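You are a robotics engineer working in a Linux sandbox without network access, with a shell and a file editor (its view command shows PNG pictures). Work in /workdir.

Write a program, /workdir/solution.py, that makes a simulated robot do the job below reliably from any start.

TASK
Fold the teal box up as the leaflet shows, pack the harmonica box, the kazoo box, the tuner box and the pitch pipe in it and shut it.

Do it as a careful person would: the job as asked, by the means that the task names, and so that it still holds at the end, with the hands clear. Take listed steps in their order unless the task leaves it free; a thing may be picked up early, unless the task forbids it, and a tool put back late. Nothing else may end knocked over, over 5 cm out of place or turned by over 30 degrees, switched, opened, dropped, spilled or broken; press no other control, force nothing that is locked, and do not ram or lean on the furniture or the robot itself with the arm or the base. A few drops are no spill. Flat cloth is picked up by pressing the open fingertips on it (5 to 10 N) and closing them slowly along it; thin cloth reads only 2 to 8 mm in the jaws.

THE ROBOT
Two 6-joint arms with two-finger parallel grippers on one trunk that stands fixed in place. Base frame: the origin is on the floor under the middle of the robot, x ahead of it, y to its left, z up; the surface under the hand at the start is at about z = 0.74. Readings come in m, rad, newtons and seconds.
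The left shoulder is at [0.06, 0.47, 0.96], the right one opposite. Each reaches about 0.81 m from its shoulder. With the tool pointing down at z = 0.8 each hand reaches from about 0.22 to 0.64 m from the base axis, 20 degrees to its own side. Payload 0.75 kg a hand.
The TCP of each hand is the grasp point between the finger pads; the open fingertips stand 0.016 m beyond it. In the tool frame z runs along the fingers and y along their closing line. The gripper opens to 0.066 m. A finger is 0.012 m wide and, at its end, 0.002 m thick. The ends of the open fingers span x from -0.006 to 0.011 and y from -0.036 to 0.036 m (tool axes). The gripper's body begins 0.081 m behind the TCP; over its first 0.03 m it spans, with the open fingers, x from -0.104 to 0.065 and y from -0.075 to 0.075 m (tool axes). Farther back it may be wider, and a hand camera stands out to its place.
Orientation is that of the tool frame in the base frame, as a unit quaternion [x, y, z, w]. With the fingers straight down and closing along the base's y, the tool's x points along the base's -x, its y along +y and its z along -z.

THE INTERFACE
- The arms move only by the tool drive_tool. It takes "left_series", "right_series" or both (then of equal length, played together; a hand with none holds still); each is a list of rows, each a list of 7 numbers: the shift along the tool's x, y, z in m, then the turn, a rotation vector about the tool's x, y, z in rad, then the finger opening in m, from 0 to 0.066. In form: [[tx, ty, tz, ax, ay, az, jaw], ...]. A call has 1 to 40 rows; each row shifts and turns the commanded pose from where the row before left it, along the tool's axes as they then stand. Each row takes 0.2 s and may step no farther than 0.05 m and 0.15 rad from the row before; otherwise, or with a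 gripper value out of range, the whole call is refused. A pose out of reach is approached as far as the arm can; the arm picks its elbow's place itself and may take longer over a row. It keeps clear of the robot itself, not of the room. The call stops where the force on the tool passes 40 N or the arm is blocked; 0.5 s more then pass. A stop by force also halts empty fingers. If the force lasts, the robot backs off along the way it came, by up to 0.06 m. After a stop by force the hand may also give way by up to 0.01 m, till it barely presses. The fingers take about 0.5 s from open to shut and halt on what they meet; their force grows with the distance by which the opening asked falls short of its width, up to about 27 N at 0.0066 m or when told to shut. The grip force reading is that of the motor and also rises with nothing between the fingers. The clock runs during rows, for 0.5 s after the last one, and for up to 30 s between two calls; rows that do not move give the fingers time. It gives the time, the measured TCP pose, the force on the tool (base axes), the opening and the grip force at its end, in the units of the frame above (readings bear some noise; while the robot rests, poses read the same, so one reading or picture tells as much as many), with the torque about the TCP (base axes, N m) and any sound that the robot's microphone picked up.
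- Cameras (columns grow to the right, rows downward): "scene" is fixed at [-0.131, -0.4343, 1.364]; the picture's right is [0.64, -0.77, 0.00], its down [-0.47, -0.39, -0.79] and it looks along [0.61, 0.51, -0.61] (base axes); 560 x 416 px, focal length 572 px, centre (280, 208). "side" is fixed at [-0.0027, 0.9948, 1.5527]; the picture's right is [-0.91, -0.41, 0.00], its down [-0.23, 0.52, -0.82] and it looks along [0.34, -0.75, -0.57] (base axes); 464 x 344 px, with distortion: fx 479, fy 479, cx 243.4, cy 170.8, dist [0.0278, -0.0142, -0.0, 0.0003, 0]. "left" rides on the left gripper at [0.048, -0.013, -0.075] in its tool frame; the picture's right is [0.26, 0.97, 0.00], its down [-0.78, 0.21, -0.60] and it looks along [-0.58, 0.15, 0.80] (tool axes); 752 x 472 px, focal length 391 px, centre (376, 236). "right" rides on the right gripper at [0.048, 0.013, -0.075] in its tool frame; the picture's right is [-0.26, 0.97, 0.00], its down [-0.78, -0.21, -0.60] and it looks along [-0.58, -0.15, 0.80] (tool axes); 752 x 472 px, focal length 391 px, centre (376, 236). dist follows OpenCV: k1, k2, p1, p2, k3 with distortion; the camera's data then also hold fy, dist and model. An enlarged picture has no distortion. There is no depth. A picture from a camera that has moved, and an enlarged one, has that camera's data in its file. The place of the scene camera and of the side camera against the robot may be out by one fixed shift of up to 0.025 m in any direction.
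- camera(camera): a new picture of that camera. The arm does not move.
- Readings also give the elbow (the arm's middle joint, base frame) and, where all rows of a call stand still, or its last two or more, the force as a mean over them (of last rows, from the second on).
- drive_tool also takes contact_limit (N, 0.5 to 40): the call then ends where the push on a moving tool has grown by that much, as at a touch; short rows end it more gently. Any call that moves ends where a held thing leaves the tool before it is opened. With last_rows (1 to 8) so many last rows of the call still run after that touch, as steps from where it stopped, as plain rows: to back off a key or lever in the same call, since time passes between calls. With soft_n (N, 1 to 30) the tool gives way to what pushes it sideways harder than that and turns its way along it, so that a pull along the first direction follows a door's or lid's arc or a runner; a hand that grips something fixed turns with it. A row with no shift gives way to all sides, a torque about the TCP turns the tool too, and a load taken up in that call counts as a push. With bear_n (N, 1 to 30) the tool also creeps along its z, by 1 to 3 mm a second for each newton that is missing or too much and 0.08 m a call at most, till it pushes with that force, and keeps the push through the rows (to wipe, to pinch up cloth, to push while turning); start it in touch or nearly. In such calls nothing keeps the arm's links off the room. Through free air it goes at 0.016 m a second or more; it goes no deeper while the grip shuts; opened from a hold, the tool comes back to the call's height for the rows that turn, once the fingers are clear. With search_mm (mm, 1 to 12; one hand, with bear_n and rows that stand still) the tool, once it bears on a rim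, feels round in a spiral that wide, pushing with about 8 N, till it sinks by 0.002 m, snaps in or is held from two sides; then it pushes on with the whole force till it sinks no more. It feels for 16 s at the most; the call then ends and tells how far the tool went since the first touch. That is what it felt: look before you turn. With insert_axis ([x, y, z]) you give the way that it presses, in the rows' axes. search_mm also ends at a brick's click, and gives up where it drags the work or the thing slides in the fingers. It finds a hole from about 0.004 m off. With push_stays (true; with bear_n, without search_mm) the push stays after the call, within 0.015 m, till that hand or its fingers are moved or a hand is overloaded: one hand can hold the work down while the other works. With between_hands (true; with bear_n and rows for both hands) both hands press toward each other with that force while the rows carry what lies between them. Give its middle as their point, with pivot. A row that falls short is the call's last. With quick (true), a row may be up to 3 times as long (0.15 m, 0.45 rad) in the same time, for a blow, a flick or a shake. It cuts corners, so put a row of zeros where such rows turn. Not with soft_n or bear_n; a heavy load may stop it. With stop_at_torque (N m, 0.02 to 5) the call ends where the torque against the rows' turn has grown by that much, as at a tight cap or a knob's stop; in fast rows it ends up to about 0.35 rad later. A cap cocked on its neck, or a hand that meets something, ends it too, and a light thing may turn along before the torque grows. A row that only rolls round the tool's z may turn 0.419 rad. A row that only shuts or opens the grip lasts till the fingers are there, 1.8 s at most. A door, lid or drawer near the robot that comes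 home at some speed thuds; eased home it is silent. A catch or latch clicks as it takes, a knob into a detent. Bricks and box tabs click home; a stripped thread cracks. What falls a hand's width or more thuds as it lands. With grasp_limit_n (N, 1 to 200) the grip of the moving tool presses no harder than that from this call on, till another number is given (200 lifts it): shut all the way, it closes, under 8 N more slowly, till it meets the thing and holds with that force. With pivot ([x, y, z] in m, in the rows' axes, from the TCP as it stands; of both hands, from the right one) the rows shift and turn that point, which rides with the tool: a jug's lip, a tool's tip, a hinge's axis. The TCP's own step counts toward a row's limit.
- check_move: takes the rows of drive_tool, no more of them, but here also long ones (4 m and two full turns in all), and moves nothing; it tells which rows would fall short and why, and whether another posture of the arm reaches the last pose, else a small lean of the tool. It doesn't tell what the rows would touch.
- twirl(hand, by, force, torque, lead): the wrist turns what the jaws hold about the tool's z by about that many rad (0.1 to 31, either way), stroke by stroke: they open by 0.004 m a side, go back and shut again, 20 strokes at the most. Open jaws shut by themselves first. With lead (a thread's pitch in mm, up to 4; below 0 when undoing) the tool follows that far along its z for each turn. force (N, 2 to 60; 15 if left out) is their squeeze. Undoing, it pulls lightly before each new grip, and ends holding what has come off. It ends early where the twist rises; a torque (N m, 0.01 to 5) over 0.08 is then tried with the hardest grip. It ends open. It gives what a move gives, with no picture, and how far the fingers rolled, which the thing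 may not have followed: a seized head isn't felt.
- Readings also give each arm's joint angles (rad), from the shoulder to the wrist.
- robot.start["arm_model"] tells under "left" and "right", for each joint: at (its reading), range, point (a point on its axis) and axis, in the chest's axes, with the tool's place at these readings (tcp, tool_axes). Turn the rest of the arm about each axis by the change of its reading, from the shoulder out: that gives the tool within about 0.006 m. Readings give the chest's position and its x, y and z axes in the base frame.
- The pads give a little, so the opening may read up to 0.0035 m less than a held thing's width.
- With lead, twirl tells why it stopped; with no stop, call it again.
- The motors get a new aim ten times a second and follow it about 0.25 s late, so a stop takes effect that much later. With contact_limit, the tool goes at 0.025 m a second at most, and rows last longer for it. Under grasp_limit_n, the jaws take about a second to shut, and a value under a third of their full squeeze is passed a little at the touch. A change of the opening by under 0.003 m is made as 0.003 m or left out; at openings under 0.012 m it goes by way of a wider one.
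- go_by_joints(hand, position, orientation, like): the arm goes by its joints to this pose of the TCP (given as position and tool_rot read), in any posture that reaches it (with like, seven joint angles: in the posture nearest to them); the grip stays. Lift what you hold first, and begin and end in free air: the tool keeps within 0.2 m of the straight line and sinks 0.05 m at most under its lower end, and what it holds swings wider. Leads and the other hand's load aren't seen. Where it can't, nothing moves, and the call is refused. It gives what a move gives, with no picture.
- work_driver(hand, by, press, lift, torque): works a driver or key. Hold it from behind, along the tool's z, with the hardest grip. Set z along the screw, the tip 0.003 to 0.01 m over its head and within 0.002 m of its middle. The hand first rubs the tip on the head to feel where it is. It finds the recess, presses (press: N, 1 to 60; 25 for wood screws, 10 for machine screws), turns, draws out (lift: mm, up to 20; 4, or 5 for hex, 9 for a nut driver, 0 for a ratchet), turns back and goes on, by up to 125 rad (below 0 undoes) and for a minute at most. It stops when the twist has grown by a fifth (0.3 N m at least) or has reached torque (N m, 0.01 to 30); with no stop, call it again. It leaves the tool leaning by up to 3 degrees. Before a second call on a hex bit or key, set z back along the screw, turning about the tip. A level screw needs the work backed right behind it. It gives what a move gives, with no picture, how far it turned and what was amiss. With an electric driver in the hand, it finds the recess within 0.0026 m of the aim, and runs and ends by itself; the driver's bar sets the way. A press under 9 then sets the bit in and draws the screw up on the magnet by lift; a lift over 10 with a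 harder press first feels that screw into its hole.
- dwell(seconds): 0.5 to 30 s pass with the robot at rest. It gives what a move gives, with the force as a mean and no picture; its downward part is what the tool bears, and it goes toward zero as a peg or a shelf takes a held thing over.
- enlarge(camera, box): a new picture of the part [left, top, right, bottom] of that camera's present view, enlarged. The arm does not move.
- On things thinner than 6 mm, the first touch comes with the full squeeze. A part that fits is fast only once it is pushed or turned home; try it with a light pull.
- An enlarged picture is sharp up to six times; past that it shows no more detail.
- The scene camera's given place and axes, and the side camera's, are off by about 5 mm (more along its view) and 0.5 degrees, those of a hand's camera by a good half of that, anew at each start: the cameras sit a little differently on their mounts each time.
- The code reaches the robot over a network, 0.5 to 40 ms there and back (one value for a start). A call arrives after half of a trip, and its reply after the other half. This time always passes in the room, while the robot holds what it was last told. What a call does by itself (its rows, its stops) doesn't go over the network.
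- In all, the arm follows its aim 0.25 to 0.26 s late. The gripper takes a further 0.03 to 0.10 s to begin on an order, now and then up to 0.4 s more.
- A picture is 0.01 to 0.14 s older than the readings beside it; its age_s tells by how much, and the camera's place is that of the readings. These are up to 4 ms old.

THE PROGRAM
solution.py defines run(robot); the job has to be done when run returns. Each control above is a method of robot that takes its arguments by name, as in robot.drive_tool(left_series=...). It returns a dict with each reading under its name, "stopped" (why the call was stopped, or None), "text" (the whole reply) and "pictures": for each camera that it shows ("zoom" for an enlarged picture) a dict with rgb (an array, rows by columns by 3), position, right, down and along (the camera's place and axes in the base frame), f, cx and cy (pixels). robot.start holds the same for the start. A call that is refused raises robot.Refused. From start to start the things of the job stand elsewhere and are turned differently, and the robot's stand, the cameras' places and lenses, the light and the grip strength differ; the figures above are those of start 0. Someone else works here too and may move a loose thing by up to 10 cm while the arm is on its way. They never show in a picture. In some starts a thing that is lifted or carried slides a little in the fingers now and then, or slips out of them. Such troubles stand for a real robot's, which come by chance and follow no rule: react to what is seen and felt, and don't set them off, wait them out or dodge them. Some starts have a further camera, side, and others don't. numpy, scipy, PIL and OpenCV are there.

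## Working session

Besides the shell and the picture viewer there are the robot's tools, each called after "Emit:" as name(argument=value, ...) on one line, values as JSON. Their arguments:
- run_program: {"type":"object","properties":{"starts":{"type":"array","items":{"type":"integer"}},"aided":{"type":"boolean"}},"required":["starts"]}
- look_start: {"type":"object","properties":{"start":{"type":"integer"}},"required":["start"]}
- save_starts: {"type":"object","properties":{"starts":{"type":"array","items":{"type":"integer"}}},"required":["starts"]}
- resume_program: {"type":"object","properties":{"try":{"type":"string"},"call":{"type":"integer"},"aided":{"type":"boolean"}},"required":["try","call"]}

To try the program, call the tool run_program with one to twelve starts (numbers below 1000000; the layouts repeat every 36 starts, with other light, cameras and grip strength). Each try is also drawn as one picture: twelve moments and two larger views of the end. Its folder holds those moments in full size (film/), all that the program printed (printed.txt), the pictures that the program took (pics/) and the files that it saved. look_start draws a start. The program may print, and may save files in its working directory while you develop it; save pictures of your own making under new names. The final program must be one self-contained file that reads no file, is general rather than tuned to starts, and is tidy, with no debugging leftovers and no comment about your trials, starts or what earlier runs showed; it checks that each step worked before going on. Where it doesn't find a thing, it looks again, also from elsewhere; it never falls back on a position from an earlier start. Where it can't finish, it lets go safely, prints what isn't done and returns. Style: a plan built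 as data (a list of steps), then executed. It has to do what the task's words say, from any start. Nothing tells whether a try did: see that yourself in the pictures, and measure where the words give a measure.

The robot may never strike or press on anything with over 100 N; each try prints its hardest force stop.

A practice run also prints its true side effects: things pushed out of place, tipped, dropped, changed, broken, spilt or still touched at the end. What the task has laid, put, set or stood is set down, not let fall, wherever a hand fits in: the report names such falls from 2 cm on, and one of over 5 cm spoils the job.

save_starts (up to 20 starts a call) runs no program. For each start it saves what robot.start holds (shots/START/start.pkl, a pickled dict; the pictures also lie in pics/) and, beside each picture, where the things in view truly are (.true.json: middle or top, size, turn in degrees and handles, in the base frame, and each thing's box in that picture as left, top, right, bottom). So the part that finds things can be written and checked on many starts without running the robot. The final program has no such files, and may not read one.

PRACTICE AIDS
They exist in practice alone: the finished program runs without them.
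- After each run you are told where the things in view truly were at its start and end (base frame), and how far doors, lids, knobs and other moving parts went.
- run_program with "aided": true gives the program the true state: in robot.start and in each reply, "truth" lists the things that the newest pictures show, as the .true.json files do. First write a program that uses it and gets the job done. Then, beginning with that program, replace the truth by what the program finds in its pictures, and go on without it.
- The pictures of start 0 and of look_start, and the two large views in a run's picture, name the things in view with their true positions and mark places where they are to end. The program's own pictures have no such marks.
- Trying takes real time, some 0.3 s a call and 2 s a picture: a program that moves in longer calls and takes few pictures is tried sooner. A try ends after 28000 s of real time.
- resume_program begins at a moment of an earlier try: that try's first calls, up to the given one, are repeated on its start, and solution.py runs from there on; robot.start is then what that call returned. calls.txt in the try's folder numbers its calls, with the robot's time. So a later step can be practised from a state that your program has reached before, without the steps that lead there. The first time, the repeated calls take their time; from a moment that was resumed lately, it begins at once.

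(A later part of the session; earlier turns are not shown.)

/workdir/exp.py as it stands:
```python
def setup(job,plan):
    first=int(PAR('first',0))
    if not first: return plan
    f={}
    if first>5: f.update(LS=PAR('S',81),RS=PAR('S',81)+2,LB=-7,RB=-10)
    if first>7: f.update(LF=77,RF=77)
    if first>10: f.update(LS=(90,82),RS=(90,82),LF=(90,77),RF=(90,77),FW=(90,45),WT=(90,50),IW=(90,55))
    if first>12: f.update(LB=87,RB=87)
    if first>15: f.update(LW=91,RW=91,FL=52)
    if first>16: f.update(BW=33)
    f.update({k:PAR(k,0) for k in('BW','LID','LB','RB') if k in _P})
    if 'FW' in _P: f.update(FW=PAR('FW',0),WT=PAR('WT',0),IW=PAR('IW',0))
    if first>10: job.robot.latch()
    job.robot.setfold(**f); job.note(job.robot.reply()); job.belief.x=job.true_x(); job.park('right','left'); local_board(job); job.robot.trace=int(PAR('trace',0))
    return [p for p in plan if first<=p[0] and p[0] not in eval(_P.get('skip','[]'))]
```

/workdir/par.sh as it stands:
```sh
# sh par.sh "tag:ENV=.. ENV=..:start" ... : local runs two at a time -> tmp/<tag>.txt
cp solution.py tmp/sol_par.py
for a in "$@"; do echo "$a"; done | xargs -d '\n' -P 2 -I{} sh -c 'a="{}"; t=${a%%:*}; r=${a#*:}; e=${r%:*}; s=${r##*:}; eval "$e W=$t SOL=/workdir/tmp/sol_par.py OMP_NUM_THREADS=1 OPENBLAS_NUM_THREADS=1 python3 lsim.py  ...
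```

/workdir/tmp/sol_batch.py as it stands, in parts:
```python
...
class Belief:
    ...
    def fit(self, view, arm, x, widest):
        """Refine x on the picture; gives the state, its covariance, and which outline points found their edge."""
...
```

```bash
cd /workdir && sed -n '/== 8 /,$p' runs/054_start49/log.txt | uniq -c | sed 's/the force on the tool passed its limit//' | cut -c5-150 | head -85
```

```text
  1 479 == 8 bend the inner wall box 378,192,0 LS=83 RS=84 LF=76 RF=77 LB=-10 RB=-8 
  1 484 look38 l 177/184 | IW=-0~0.5 sd0.9 err -4,1,0 
  1     touch z -0.8 press 18 F 23 u -1.2 gap 58.3 of 60.5 grip 10
  1 501   fold 38 WT=24 IW=19 gap 55.0 of 56.9
  1 507 look39 l 187/197 WT=6 IW=3 | IW=9~0.5 sd0.9 err -4,1,0 
  1     touch z -0.7 press 18 F 23 u 0.2 gap 60.7 of 61.4 grip 6
  1 526   fold 55 WT=38 IW=21 gap 55.0 of 57.2
  1 533 look40 l 153/158 box 376,195,0 WT=14 IW=5 | IW=20~0.4 sd0.9 err -4,2,0 
  1 533 == 9 raise the front wall and roll the inner wall over box 376,195,0 LS=82 RS=84 LF=76 RF=76 LB=-10 RB=-8 WT=14 IW=5 
  1     place [0.375 0.195] 0 cost 0 slack [59, 58]
  1 538 look41 l 114/117 | LS=83~0.2 sd0.6 err -5,2,0 
  1 543 look42 l 178/214 | FW=-0~0.3 IW=20~0.4 sd0.8 err -4,2,0 
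  1 553   bears left z 6.1 push 23 F [ 0. -4. 19.]
  1 563   up 13,38 FW=10 WT=38 IW=19 r F[-1 -4 -7] miss[ 6 -2  7]
  1 564   up 42,37 FW=39 r F[ -8 -15   2] miss[ 7 -3  0]
  1 566   up 16,21 FW=16 WT=18 IW=7 r F[1 1 5] miss[ 0 -2 -2]
  1 571   up 41,37 LS=80 RS=80 FW=48 WT=27 IW=11 r F[ -4 -12   4] miss[5 2 4]
  1 573   up 88,37 LS=77 FW=90 LF=93 RF=93 r F[ -5 -11   6] miss[4 0 3]
  1 575   up 87,55 LF=97 RF=97 WT=32 IW=15 r F[ -5 -10  10] miss[3 1 4]
  1 577   up 84,84 IW=29 r F[-4 -7 17] miss[ 3  2 11]
  1 585 look43 l 33/37 LS=82 FW=86 LF=90 RF=90 WT=50 IW=37 |  sd2.6 err -5,1,0 IW+13
  1 587   freed r F[1 0 0] miss[0 1 4]
  1 590   above r F[0 1 0] miss[0 2 4]
  1 592   taken RS=83 LF=93 RF=93 WT=54 IW=43 gap 37.0 l F[-1  2  7] miss[1 1 0] r F[1 0 0] miss[0 1 4]
  1 600   eased FW=90 gap 35.0
  1 603   down box 374,204,0 LS=89 RS=89 LF=90 RF=90 WT=88 IW=74 z 14.4
  1 603   curl gap 22.6
  1 605   low box 380,196,2 WT=82 IW=81 z 10.7
  1 608   curl WT=68 IW=112 gap 8.9
  1 610   seat WT=74 IW=106 gap 14.4 z 11.2
  1 616 look44 r 228/235 box 380,199,0 |  sd0.9 err -3,1,0 
  1 616 TROUBLE close_front:1387 | curl_inner_wall:1357 | pin:1415 | bear:856 | go:833 | travel:260 | play:221 Unreachable('right hand would fall 
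  1 635 look45 l BAD 39/165 box 389,169,-2 LS=82 FW=51 LF=81 RF=82 WT=44 IW=63 |  sd1.8 err -12,31,2 FW+38 IW+71 LF+9
  1 638 look46 l 216/306 |  sd0.9 err -4,-0,1 FW+38 IW+71 LF+9 RF+8
  1     place [0.375 0.195] 0 cost 0 slack [59, 58]
  1 646 look47 l 91/101 | LS=82~0.3 sd0.7 err -4,0,1 FW+40 IW+71 LF+8
  1 658 look48 l 94/104 box 380,193,-1 RS=83 | LS=82~0.3 sd1.3 err -5,-1,1 FW+41 IW+71 LF+8
  1 663 look49 l BAD 41/100 | FW=91~1.1 IW=179~0.9 sd1.2 err -5,-1,1 FW+41 IW+71 LF+8 RF+8
  1 669 look50 l 117/160 | FW=53~0.8 IW=193~0.4 sd1.0 err -5,-2,1 FW+3 IW+86 LF+8 RF+8
  1 682   bears left z 5.6 push 23 F [ 3. -1. 25.]
  1    STOP stopped in row 6 (right hand):  at 40 N (the readings are from after the
  1 692   up 67,212 box 373,178,0 LS=89 RS=89 FW=83 LF=89 RF=89 WT=56 IW=77 r F[ 9 29  7] miss[-9 35 51]
  1    STOP stopped in row 6 (right hand):  at 40 N (the readings are from after the
  1 695   up 42,211 WT=63 IW=66 r F[ 0 -1  1] miss[0 0 0]
  1 697   up 16,195 WT=70 r F[ -8 -10  23] miss[-4 21 35]
  1    STOP stopped in row 4 (right hand):  at 40 N (the readings are from after the
  1 705   up 29,214 box 372,175,0 WT=60 IW=69 r F[ -5 -12   3] miss[0 0 0]
  1    STOP stopped in row 5 (right hand):  at 40 N (the readings are from after the
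  1 708   up 42,213 WT=56 IW=72 r F[ -5 -11   3] miss[0 0 0]
  1 710   up 16,197 IW=80 r F[-7 -9 21] miss[-6 21 32]
  1 717   up 29,216 box 367,156,-1 IW=77 r F[ 7 32 11] miss[-10  37  51]
  1 719   up 42,215 box 366,149,-1 WT=53 r F[ 7 32 12] miss[-13  35  47]
  1 721   up 16,199 IW=85 r F[ -9 -14  22] miss[-4 13 22]
  1    STOP stopped in row 1 (right hand):  at 40 N (the readings are from after the
  1 728   up 29,218 box 366,142,-3 IW=79 r F[11 29  6] miss[-5 33 48]
  1 730   up 42,217 box 365,139,-4 r F[ 8 27  9] miss[-8 34 47]
  1 732   up 16,201 WT=55 r F[-11 -23  25] miss[-3 10 25]
  1    STOP stopped in row 2 (right hand):  at 40 N (the readings are from after the
  1 738   up 29,220 box 364,133,-5 WT=50 IW=84 r F[10 28  7] miss[-7 32 47]
  1 740   up 42,219 r F[ 9 30  8] miss[-9 33 46]
  1    STOP stopped in row 6 (right hand):  at 40 N (the readings are from after the
  1 742   up 16,203 WT=54 IW=79 r F[ 6 15 -2] miss[-1  0  0]
  1    STOP stopped in row 3 (right hand):  at 40 N (the readings are from after the
  1 749   up 29,222 WT=50 IW=84 r F[10 29  7] miss[-8 33 49]
  1 751   up 42,221 r F[ 8 29  6] miss[-10  34  48]
  1    STOP stopped in row 6 (right hand):  at 40 N (the readings are from after the
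  1 754   up 16,205 WT=54 IW=79 r F[ 7 17 -2] miss[ 0  0 -1]
  1    STOP stopped in row 3 (right hand):  at 40 N (the readings are from after the
  1    STOP stopped in row 2 (right hand):  at 40 N (the readings are from after the
  1 761   up 29,224 box 363,130,-6 WT=50 IW=84 r F[ 9 29  8] miss[-6 36 49]
  1 763   up 42,223 r F[10 28  9] miss[-10  36  48]
  1    STOP stopped in row 5 (right hand):  at 40 N (the readings are from after the
  1 765   up 16,207 WT=57 IW=78 r F[ 6 13 -3] miss[-1  0 -1]
  1    STOP stopped in row 3 (right hand):  at 40 N (the readings are from after the
  1    STOP stopped in row 2 (right hand):  at 40 N (the readings are from after the
  1 772   up 29,226 box 362,126,-6 WT=47 IW=87 r F[10 29  9] miss[-7 35 51]
  1 774   up 42,225 box 360,122,-6 r F[ 9 28  9] miss[-9 35 49]
  1    STOP stopped in row 4 (right hand):  at 40 N (the readings are from after the
  1 776   up 16,209 box 362,125,-6 WT=56 IW=78 r F[ 6 14 -4] miss[0 0 1]
  1    STOP stopped in row 3 (right hand):  at 40 N (the readings are from after the
  1    STOP stopped in row 2 (right hand):  at 40 N (the readings are from after the
  1 784   up 29,228 box 362,122,-7 WT=44 IW=90 r F[ 9 27  9] miss[-4 34 52]
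  1 785   up 42,227 box 359,117,-7 r F[10 29  7] miss[-9 34 48]
  1    STOP stopped in row 4 (right hand):  at 40 N (the readings are from after the
  1 787   up 16,211 WT=56 IW=77 r F[ 6 10  0] miss[0 0 0]
```

```bash
cd /workdir
cat fr.sh fr2.sh; sed -n 1,60p lsim.py | cut -c1-260
```

```text
# sh fr.sh "IW factors" START [extra CFG] [extra PAR] : local front tests
args=""; for f in $1; do args="$args
f$f:PAR='first=8 last=10 S=${S:-80} $4' BOX='(${BX:-0.372,0.2},0)' CFG='IW=$f var=0 $3':$2"; done
echo "$args" | tail -n +2 | xargs -d '\n' sh par.sh
for f in $1; do echo "--$f: $(sed -n '/== 9/,$p' tmp/f$f.txt | grep -v "place\|bears\|look\|tell\|^left\|^right\|^sim\|  up 1\|  up 4\|freed\|above" | sed 's/^[0-9]* *//; s/== 9 raise the front wall and roll the inner wall over//; s/== 10 press the tabs home/|/; s/ [LR]B=-*[0-9]*//g; s/ [LR]S=-*[0-9]*//g; s/ RF=-*[0-9]*//g; s/ [lr] F\[[^]]*\] miss\[[^]]*\]//g; s/TROUBLE.*Failed/TROUBLE/; s/STOP force \([0-9]*\).*/STOP/; s/^FAILED.*/FAILED/; s/box [-0-9,]*//; s/SOUND heard://' | tr '\n' ';' | tr -s ' ' | sed 's/\(TROUBLE[^;]*\).*/\1/; s/|.*== END/| END/' | cut -c1-${CUT:-700})"; done
# sh fr2.sh "IW factors" "PAR" : short form of fr.sh
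CUT=2000 sh fr.sh "$1" ${ST:-7} "$3" "$2" | python3 -c "
import sys,re
for l in sys.stdin:
    z=re.findall(r'down[^;]* z ([\d.]+)',l); lows=re.findall(r'low[^;]* z ([\d.]+)',l); pre=l.split('click')[0]
    print(l.split(':')[0],'down',z,'low',lows,'pins',pre.count('pinned'),'CLICK' if 'click' in l else 'none',re.findall(r'END.*(WT=\d+)',l),'TROUBLE'*('TROUBLE' in l),'stops',l.count('STOP'))"
"""Local design model (my own approximation): python3 lsim.py START [seed] runs solution.py on it."""
import pickle,sys,json,glob,os,copy,numpy as np,mujoco,cv2
from scipy.spatial import ConvexHull
from scipy.spatial.transform import Rotation as Rot
sys.path.insert(0,'/workdir')
from core import Arm,HANDS,turn,turn_of,Rz,unit,Unreachable
def rect(x0,x1,y0,y1): return [(x0,y0),(x1,y0),(x1,y1),(x0,y1)]
def mir(p): return [(-x,y) for x,y in p]
FE=[(100.3,-73.3),(143,-73.3),(143,-113.3),(132.7,-133.2),(100.3,-133.2)]; BE=[(100.3,73.3),(143,73.3),(143,108.2),(132.7,128.2),(100.3,128.2)]
WG=[(92.5,131),(100,133.5),(108,138.5),(115.5,146),(123,157),(131,173.5),(132,177),(132,245.5),(92.5,261)]
PAN={'left side':('base',(-96.5,0),(0,1),mir(rect(96.5,145,-74,74)),148),'right side':('base',(96.5,0),(0,-1),rect(96.5,145,-74,74),148),
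 'left front ear':('left side',(-120,-73.3),(-1,0),mir(FE),43),'right front ear':('right side',(120,-73.3),(-1,0),FE,43),
 'left back ear':('left side',(-120,73.3),(1,0),mir(BE),43),'right back ear':('right side',(120,73.3),(1,0),BE,43),
 'front wall':('base',(0,-76.5),(-1,0),rect(-98.5,98.5,-124.6,-76.5),194),'wall top':('front wall',(0,-124.6),(-1,0),rect(-94,94,-131.5,-124.6),188),
 'inner wall':('wall top',(0,-131.5),(-1,0),[(-94,-131.5),(94,-131.5),(91,-177.8),(-91,-177.8)],188),
 'back wall':('base',(0,76.5),(1,0),rect(-96.7,96.7,76.5,124.5),193),'lid':('back wall',(0,124.5),(1,0),rect(-92.5,92.5,124.5,267.5),186),
 'lid flap':('lid',(0,267.5),(1,0),[(-87.3,267.5),(87.3,267.5),(75.5,307.3),(-75.5,307.3)],175),
 'left lid wing':('lid',(-92.5,196),(0,1),mir(WG),130),'right lid wing':('lid',(92.5,196),(0,-1),WG,130)}
SH={'left side':'LS','right side':'RS','front wall':'FW','back wall':'BW','left front ear':'LF','right front ear':'RF','left back ear':'LB','right back ear':'RB','wall top':'WT','inner wall':'IW','lid':'LID','lid flap':'FL','left lid wing':'LW','right lid wing
CFG=dict(var=0.15,soft=0.05,dbl=0.85,imp=40,k=3.0,my=1.45,mu=0.7,mut=0.45,mucc=0.5,noise=0.002,cal=0.0,hard=0.68,y0=14.5,grip=27)
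for kv in os.environ.get('CFG','').split():
    k,v=kv.split('='); CFG[k]=float(v)
def S(v): return ' '.join('%.6g'%x for x in np.ravel(v))
def boxv(x0,x1,y0,y1,z0,z1): return np.array([(x,y,z) for x in(x0,x1) for y in(y0,y1) for z in(z0,z1)])
KP=1/(np.array([6.5,3.6,4.2,15,15,50])/1000)
class Sim:
    Refused=RuntimeError
    def __init__(s,start,seed=0,box=None):
        st=pickle.load(open(f'/workdir/shots/{start}/start.pkl','rb')); T={}
        for f in glob.glob(f'/workdir/shots/{start}/pics/*.true.json'):
            for t in json.load(open(f))['things']: T[t['name']]=t
        if box: T['teal box']['centre'][:2]=box[:2]; T['teal box']['yaw']=box[2]
        s.T=T; s.rng=np.random.default_rng(seed); s.arm={h:Arm(h,st) for h in HANDS}; s.meshes=[]; s.local=True
        def geom(name,v,kind,col,mass=0):
            s.meshes.append((name,np.array(v,float),col))
            return f'<geom name="{name}" type="mesh" mesh="{name}" class="{kind}" mass="{mass}"/>'
        def prism(p): return np.array([(x,y,z) for x,y in p for z in(0,3)])/1000
        def panel(n,poly,col):
            kids=''.join(f'<body name="{k}"><joint name="{k}" pos="{v[1][0]/1000} {v[1][1]/1000} 0.0015" axis="{v[2][0]} {v[2][1]} 0" stiffness="{CFG["k"]*v[4]/1000}" frictionloss="{0.1*v[4]/1000}" damping="{0.12*v[4]/1000}" armature="{3e-3*v[4]/1000}" range="
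            more=[]
            if n=='base': poly=rect(-96.5,96.5,-67.7,76.5); more=[rect(-96.5,96.5,-76.5,-72.7)]+[rect(a,b,-72.7,-67.7) for a,b in((-96.5,-71.8),(-35.3,35.3),(71.8,96.5))]
            if n=='inner wall': t=[(35.3,-177),(38.3,-181.3),(68.3,-181.3),(71.3,-177)]; more=[t,mir(t)]
            return ''.join(geom(n+(' %d'%i if i else ''),prism(p),'card',col,ConvexHull(p).volume*0.5e-6) for i,p in enumerate([poly]+more))+kids
        t=T['teal box']; W=f'<body name="base" pos="{t["centre"][0]} {t["centre"][1]} 0.74" euler="0 0 {np.radians(t["yaw"])}"><freejoint/>{panel("base",rect(-96.5,96.5,-76.5,76.5),(170,150,40))}</body>'
        for n,col in (('harmonica box',(40,40,200)),('kazoo box',(40,200,220)),('tuner box',(200,80,40)),('pitch pipe',(90,90,90)),('goods board',(120,170,210))):
            if n not in T: continue
            t=T[n]; a,b,c=np.array(t['size'])/2; z=0.744 if 'board' in n else 0.748+c
            v=boxv(-a,a,-b,b,-c,c) if 'pipe' not in n else [(a*np.cos(u),a*np.sin(u),w) for u in np.arange(16)*np.pi/8 for w in(-c,c)]
            W+=f'<body name="{n}" pos="{t["centre"][0]} {t["centre"][1]} {z}" euler="0 0 {np.radians(t["yaw"])}">{"" if "board" in n else "<freejoint/>"}{geom(n,v,"thing",col,0.05)}</body>'
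        ACT=EQ=''
        for h,a in s.arm.items():
            tool=lambda v:np.array(v)@a.R0.T+a.p0
            def rod(p,q,r): return np.array([e+r*np.array(d) for e in(p,q) for d in [(1,0,0),(-1,0,0),(0,1,0),(0,-1,0),(0,0,1),(0,0,-1)]])
            G=''.join(geom(h+n,tool(boxv(*v)),h,(70,70,70)) for n,v in dict(rail=(-.022,.022,-.073,.073,-.1,-.073),cam=(.02,.068,-.03,.03,-.095,-.068),motor=(-.038,.025,-.03,.03,-.2,-.1),d405=(-.115,-.03,-.023,.023,-.145,-.098)).items())
            for sg in(1,-1):
                f=[(x,sg*y,.0165) for x in(-.003,.007) for y in(0,.0015)]+[(x,sg*y,-.0495) for x in(-.0255,.0295) for y in(.0052,.03)]+[(x,sg*y,-.073) for x in(-.02,.02) for y in(.007,.03)]
                G+=f'<body name="{h}f{sg}" gravcomp="1"><joint name="{h}f{sg}" type="slide" axis="{S(sg*a.R0[:,1])}" range="0 0.033" limited="true" damping="120" armature="0.3" solimplimit="0.99 0.999 0.001" solreflimit="0.005 1"/>{geom(h+"f"+str(sg),tool(f),h
            half=a.lag(a.q0)[1]; half[1]=0.012; B=G
            for j in range(5,-1,-1):
                extra=geom(h+'fore',rod(a.points[2],a.points[4],0.035),h,(90,90,90)) if j==3 else ''
```

```bash
cd /workdir && sed -n 60,135p lsim.py | cut -c1-260; sed -n 209,230p lsim.py | cut -c1-300; grep -h TROUBLE runs/054_start18/log.txt runs/054_start49/log.txt | head -5 | cut -c1-420
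```

```text
                extra=geom(h+'fore',rod(a.points[2],a.points[4],0.035),h,(90,90,90)) if j==3 else ''
                B=f'<body gravcomp="1" name="{h}{j}"><inertial pos="{S(a.points[j])}" mass="0.3" diaginertia="1e-3 1e-3 1e-3"/><joint name="{h}{j}" pos="{S(a.points[j])}" axis="{S(a.axes[j])}" ref="{a.q0[j]}" damping="{KP[j]*0.1}" armature="{KP[j]*0.002}" fric
            W+=B
            ACT+=''.join(f'<position joint="{h}{j}" kp="{KP[j]}"/>' for j in range(6))+f'<position joint="{h}f1" kp="16400" forcelimited="true" forcerange="-54 54"/>'
            EQ+=f'<joint joint1="{h}f1" joint2="{h}f-1" solimp="0.99 0.999 0.001" solref="0.005 1"/>'
        xml=f'''<mujoco><compiler angle="radian" boundmass="0.0005" boundinertia="1e-7"/><option timestep="0.002" integrator="implicitfast" cone="elliptic" impratio="{CFG['imp']}" iterations="30"></option>
<default><geom solref="0.005 1" solimp="0.9 0.99 0.0005" condim="3"/><default class="card"><geom friction="{CFG['mucc']}" contype="1" conaffinity="7"/></default><default class="thing"><geom friction="0.35" contype="1" conaffinity="7"/></default>
<default class="left"><geom friction="{CFG['mu']}" contype="2" conaffinity="5" priority="2" solimp="0.9 0.98 0.001"/></default><default class="right"><geom friction="{CFG['mu']}" contype="4" conaffinity="3" priority="2" solimp="0.9 0.98 0.001"/></default></def
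<asset>{''.join(f'<mesh name="{n}" vertex="{S(v)}"/>' for n,v,c in s.meshes)}</asset>
<worldbody><geom name="table" type="plane" size="2 2 1" pos="0 0 0.74" friction="{CFG['mut']}" priority="1" contype="1" conaffinity="7"/>{W}</worldbody><equality>{EQ}</equality><actuator>{ACT}</actuator></mujoco>'''
        s.m=m=mujoco.MjModel.from_xml_string(xml); s.d=d=mujoco.MjData(m); m.dof_armature[:6]=[.15,.15,.15,1e-3,1e-3,1e-3]; m.dof_damping[:6]=[.5,.5,.5,3e-3,3e-3,3e-3]; m.dof_frictionloss[:2]=0.1; m.dof_frictionloss[5]=0.005; mujoco.mj_setConst(m,d)
        s.hulls=[]
        for n,v,c in s.meshes:
            H=ConvexHull(v); faces={}
            for tri,e in zip(H.simplices,H.equations): faces.setdefault(tuple(np.round(e*[1,1,1,100],2)),(e[:3],[]))[1].append(tri)
            s.hulls.append((m.geom(n).bodyid[0],v,c,list(faces.values()),n))
        s.cq=np.array([m.joint(k).qposadr[0] for k in PAN]); s.rest=np.zeros(len(PAN)); s.work=s.rest.copy(); s.wid=np.array([v[4] for v in PAN.values()])/1000; s.cj=[m.joint(k).id for k in PAN]; s.latched=False; s.str=np.array([CFG['dbl'] if k in('wall top','
        s.str=s.str*np.random.default_rng(1000*start+seed).uniform(1-CFG['var'],1+CFG['var'],len(PAN))*[CFG.get(SH[k],1) for k in PAN]
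        s.jq={h:m.joint(h+'0').qposadr[0] for h in HANDS}; s.act={'left':0,'right':7}
        s.cmd={h:a.fk(a.q0) for h,a in s.arm.items()}; s.qa={h:a.q0.copy() for h,a in s.arm.items()}; s.jaw={h:0.066 for h in HANDS}
        s.noise={h:np.zeros(6) for h in HANDS}; s.cal={h:s.rng.normal(0,CFG['cal'],6) for h in HANDS}; s.mid={h:a.lag(a.q0)[0] for h,a in s.arm.items()}
        s.flim={h:CFG['grip'] for h in HANDS}; s.frames=[]; s.events=[]; s.seen=set()
        for h,a in s.arm.items():
            a.MAX_REACH=0.602; a.limits=a.limits+[-0.04,0.04]; d.qpos[s.jq[h]+6:s.jq[h]+8]=0.033; s.qa[h]=a.q0-s.mid[h]
        s.st0=st; s.tick(2); s.start=dict(st); s.start.update(s.reply()); s.start['pictures']=st['pictures']
    def q(s,h): return s.d.qpos[s.jq[h]:s.jq[h]+6]-s.cal[h]
    def angles(s): return dict(zip(PAN,np.degrees(s.d.qpos[s.cq])))
    def setfold(s,now=None,**rest):
        for i,k in enumerate(PAN):
            if SH[k] in rest:
                v=rest[SH[k]]; v=v if isinstance(v,tuple) else (v,v); s.d.qpos[s.cq[i]]=np.radians(v[0]); s.rest[i]=np.radians(v[1])
        s.m.qpos_spring[s.cq]=s.rest; keep=s.d.qpos[:7].copy(); s.tick(0.5); s.d.qpos[:7]=keep; s.d.qvel[:]=0; s.tick(0.3)
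    def tick(s,dt):
        m,d=s.m,s.d; y0=np.radians(CFG['y0'])
        for h in HANDS:
            i=s.act[h]; d.ctrl[i:i+6]=s.qa[h]+s.mid[h]+s.noise[h]+s.cal[h]; d.ctrl[i+6]=s.jaw[h]/2 if s.jaw[h]>1e-4 else -0.004
            m.actuator_forcerange[i+6]=[-2*s.flim[h],54]
        for _ in range(int(round(dt/0.01))):
            mujoco.mj_step(m,d,5); th=d.qpos[s.cq]
            if os.environ.get('FINE') and float(os.environ['FINE'])<d.time<float(os.environ['FINE'])+0.3: print('%.2f %.1f'%(d.time,np.degrees(th[0])),d.solver_niter[0],[(np.round(c.frame[:3],2).tolist(),round(c.dist*1000,2)) for c in d.contact[:d.ncon] if 'le
            s.rest=np.minimum(np.maximum(s.rest,np.where(th>y0,(th-y0)/(1+CFG['hard']),th-y0)),th+y0); m.qpos_spring[s.cq]=s.rest
            s.work=np.maximum(s.work,s.rest); kk=CFG['my']*s.wid*(1-CFG['soft']*np.minimum(1,s.work/0.8))*s.str/(y0+CFG['hard']*s.work)
            if not getattr(s,'clicked',0) and th[6]>1.5 and th[7]>1.35 and th[7]+th[8]>3.08: s.clicked=1; s.events.append('heard: click')
            if s.latched: kk[6:9]=8
            m.jnt_stiffness[s.cj]=kk
            if s.latched: m.qpos_spring[s.cq[6:9]]=np.pi/2
            a,b=sorted((m.geom(c.geom1).name,m.geom(c.geom2).name))
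            if any(k in a+b for k in('rail','cam','motor','d405','fore')) or (a[:5]=='leftf' and b[:6]=='rightf'):
                if (a,b) not in s.seen: s.seen.add((a,b)); s.events.append('TOUCH %s/%s t%.0f %s'%(a,b,d.time,[s.arm[h].fk(s.q(h))[0].round(2).tolist() for h in HANDS]))
    def latch(s):
        s.latched=True; s.events.append('CLICK')
        for k in('front wall','wall top','inner wall'): s.m.joint(k).stiffness[0]=8; s.m.dof_damping[s.m.joint(k).dofadr[0]]=0.15
        s.m.qpos_spring[s.cq[6:9]]=np.pi/2
    def wrench(s,h):
        p,R,J=s.arm[h].jacobian(s.q(h)); i=s.act[h]
        a=s.m.joint(h+'0').dofadr[0]; tau=s.d.actuator_force[i:i+6]-KP*0.1*s.d.qvel[a:a+6]; Jw=J[:3,:3]+np.cross(J[3:,:3].T,-0.2*R[:,2]).T
        F=-np.linalg.solve(Jw.T,tau[:3])*[.6,.6,1]; return np.r_[F,-np.linalg.solve(J[3:,3:].T,tau[3:])+np.cross(-0.2*R[:,2],F)*0]
    def contacts(s,pat='f'):
        out={}; f=np.zeros(6); m,d=s.m,s.d
        for i in range(d.ncon):
            c=d.contact[i]; a,b=m.geom(c.geom1).name,m.geom(c.geom2).name; mujoco.mj_contactForce(m,d,i,f)
            k='table' if 'table' in a+b and 'f1' not in a+b and 'f-1' not in a+b else SH.get(a,a)+'/'+SH.get(b,b)
            if f[0]>0.05 and 'board' not in a+b: out[k]=out.get(k,0)+np.array([f[0],np.hypot(f[1],f[2])])
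        return ' '.join('%s=%.1f,%.1f'%(k,*v) for k,v in out.items() if v[0]>0.5)
    def reply(s,stopped=None):
        r=dict(clock=s.d.time,stopped=stopped,text='\n'.join(['chest']+s.events),pictures={}); s.events=[]
        for h in HANDS:
            p,R=s.arm[h].fk(s.q(h)); w=s.wrench(h)
            r.update({h+'_joint angles':np.insert(s.q(h),2,0),h+'_position':p,h+'_tool_rot':Rot.from_matrix(R).as_quat(),h+'_ft_force':w[:3],h+'_ft_torque':w[3:],
              h+'_finger_gap':s.d.qpos[s.jq[h]+6:s.jq[h]+8].sum(),h+'_grip_force':max(0,-s.d.actuator_force[s.act[h]+6]/2)})
        T=[]
        for n,b in [('teal box','base')]+[(k,k) for k in('harmonica box','kazoo box','tuner box','pitch pipe','goods board') if k in s.T]:
            B=s.d.body(b); R=B.xmat.reshape(3,3); T.append(dict(name=n,centre=list(B.xpos),yaw=np.degrees(np.arctan2(R[1,0],R[0,0])),tilt=round(np.degrees(np.arccos(min(1,R[2,2])))),size=s.T[n]['size']))
        r['truth']=T+[dict(name='teal box '+k,now=v) for k,v in s.angles().items()]
        return r
if __name__=='__main__':
    import runpy,time,traceback
    t=time.time(); wd='/workdir/tmp/w'+os.environ.get('W',''); os.makedirs(wd,exist_ok=True); os.chdir(wd); M=runpy.run_path(os.environ.get('SOL','/workdir/solution.py')); box=eval(os.environ.get('BOX','None'))
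    s=Sim(int(sys.argv[1]),int(sys.argv[2]) if len(sys.argv)>2 else 0,box)
    try: M['run'](s)
    except Exception: print(" | ".join("%s:%d"%(f.name,f.lineno) for f in traceback.extract_tb(sys.exc_info()[2])),repr(sys.exc_info()[1]))
    s.save(); print(open('log.txt').read(),end=''); print('sim %.0fs real %.0fs'%(s.d.time,time.time()-t))
610 TROUBLE close_front:1387 | curl_inner_wall:1357 | pin:1415 | bear:856 | go:833 | travel:260 | play:221 Unreachable('right hand would fall short: row 4, 5 (row 4: the arm would meet the other arm; short by 0.017 m and 0.07 rad; no clear posture reaches the last pose from here; it does with the tool turned by [-0.052, -0.209, -0.14] rad about the base axes)')
670 TROUBLE close_front:1380 | inspect:852 Failed('cannot make out the front wall and inner wall')
713 TROUBLE close_front:1380 | inspect:852 Failed('cannot make out the front wall and inner wall')
756 TROUBLE close_front:1380 | inspect:852 Failed('cannot make out the front wall and inner wall')
616 TROUBLE close_front:1387 | curl_inner_wall:1357 | pin:1415 | bear:856 | go:833 | travel:260 | play:221 Unreachable('right hand would fall short: row 5 (row 5: the arm would meet the other arm; short by 0.019 m and 0.087 rad; no clear posture reaches the last pose from here; it does with the tool turned by [-0.07, -0.209, -0.14] rad about the base axes)')
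```

```bash
cd /workdir && wc -l core.py see.py job.py dev.py exp.py
```

```text
  286 core.py
  362 see.py
 1205 job.py
  102 dev.py
   15 exp.py
 1970 total
```

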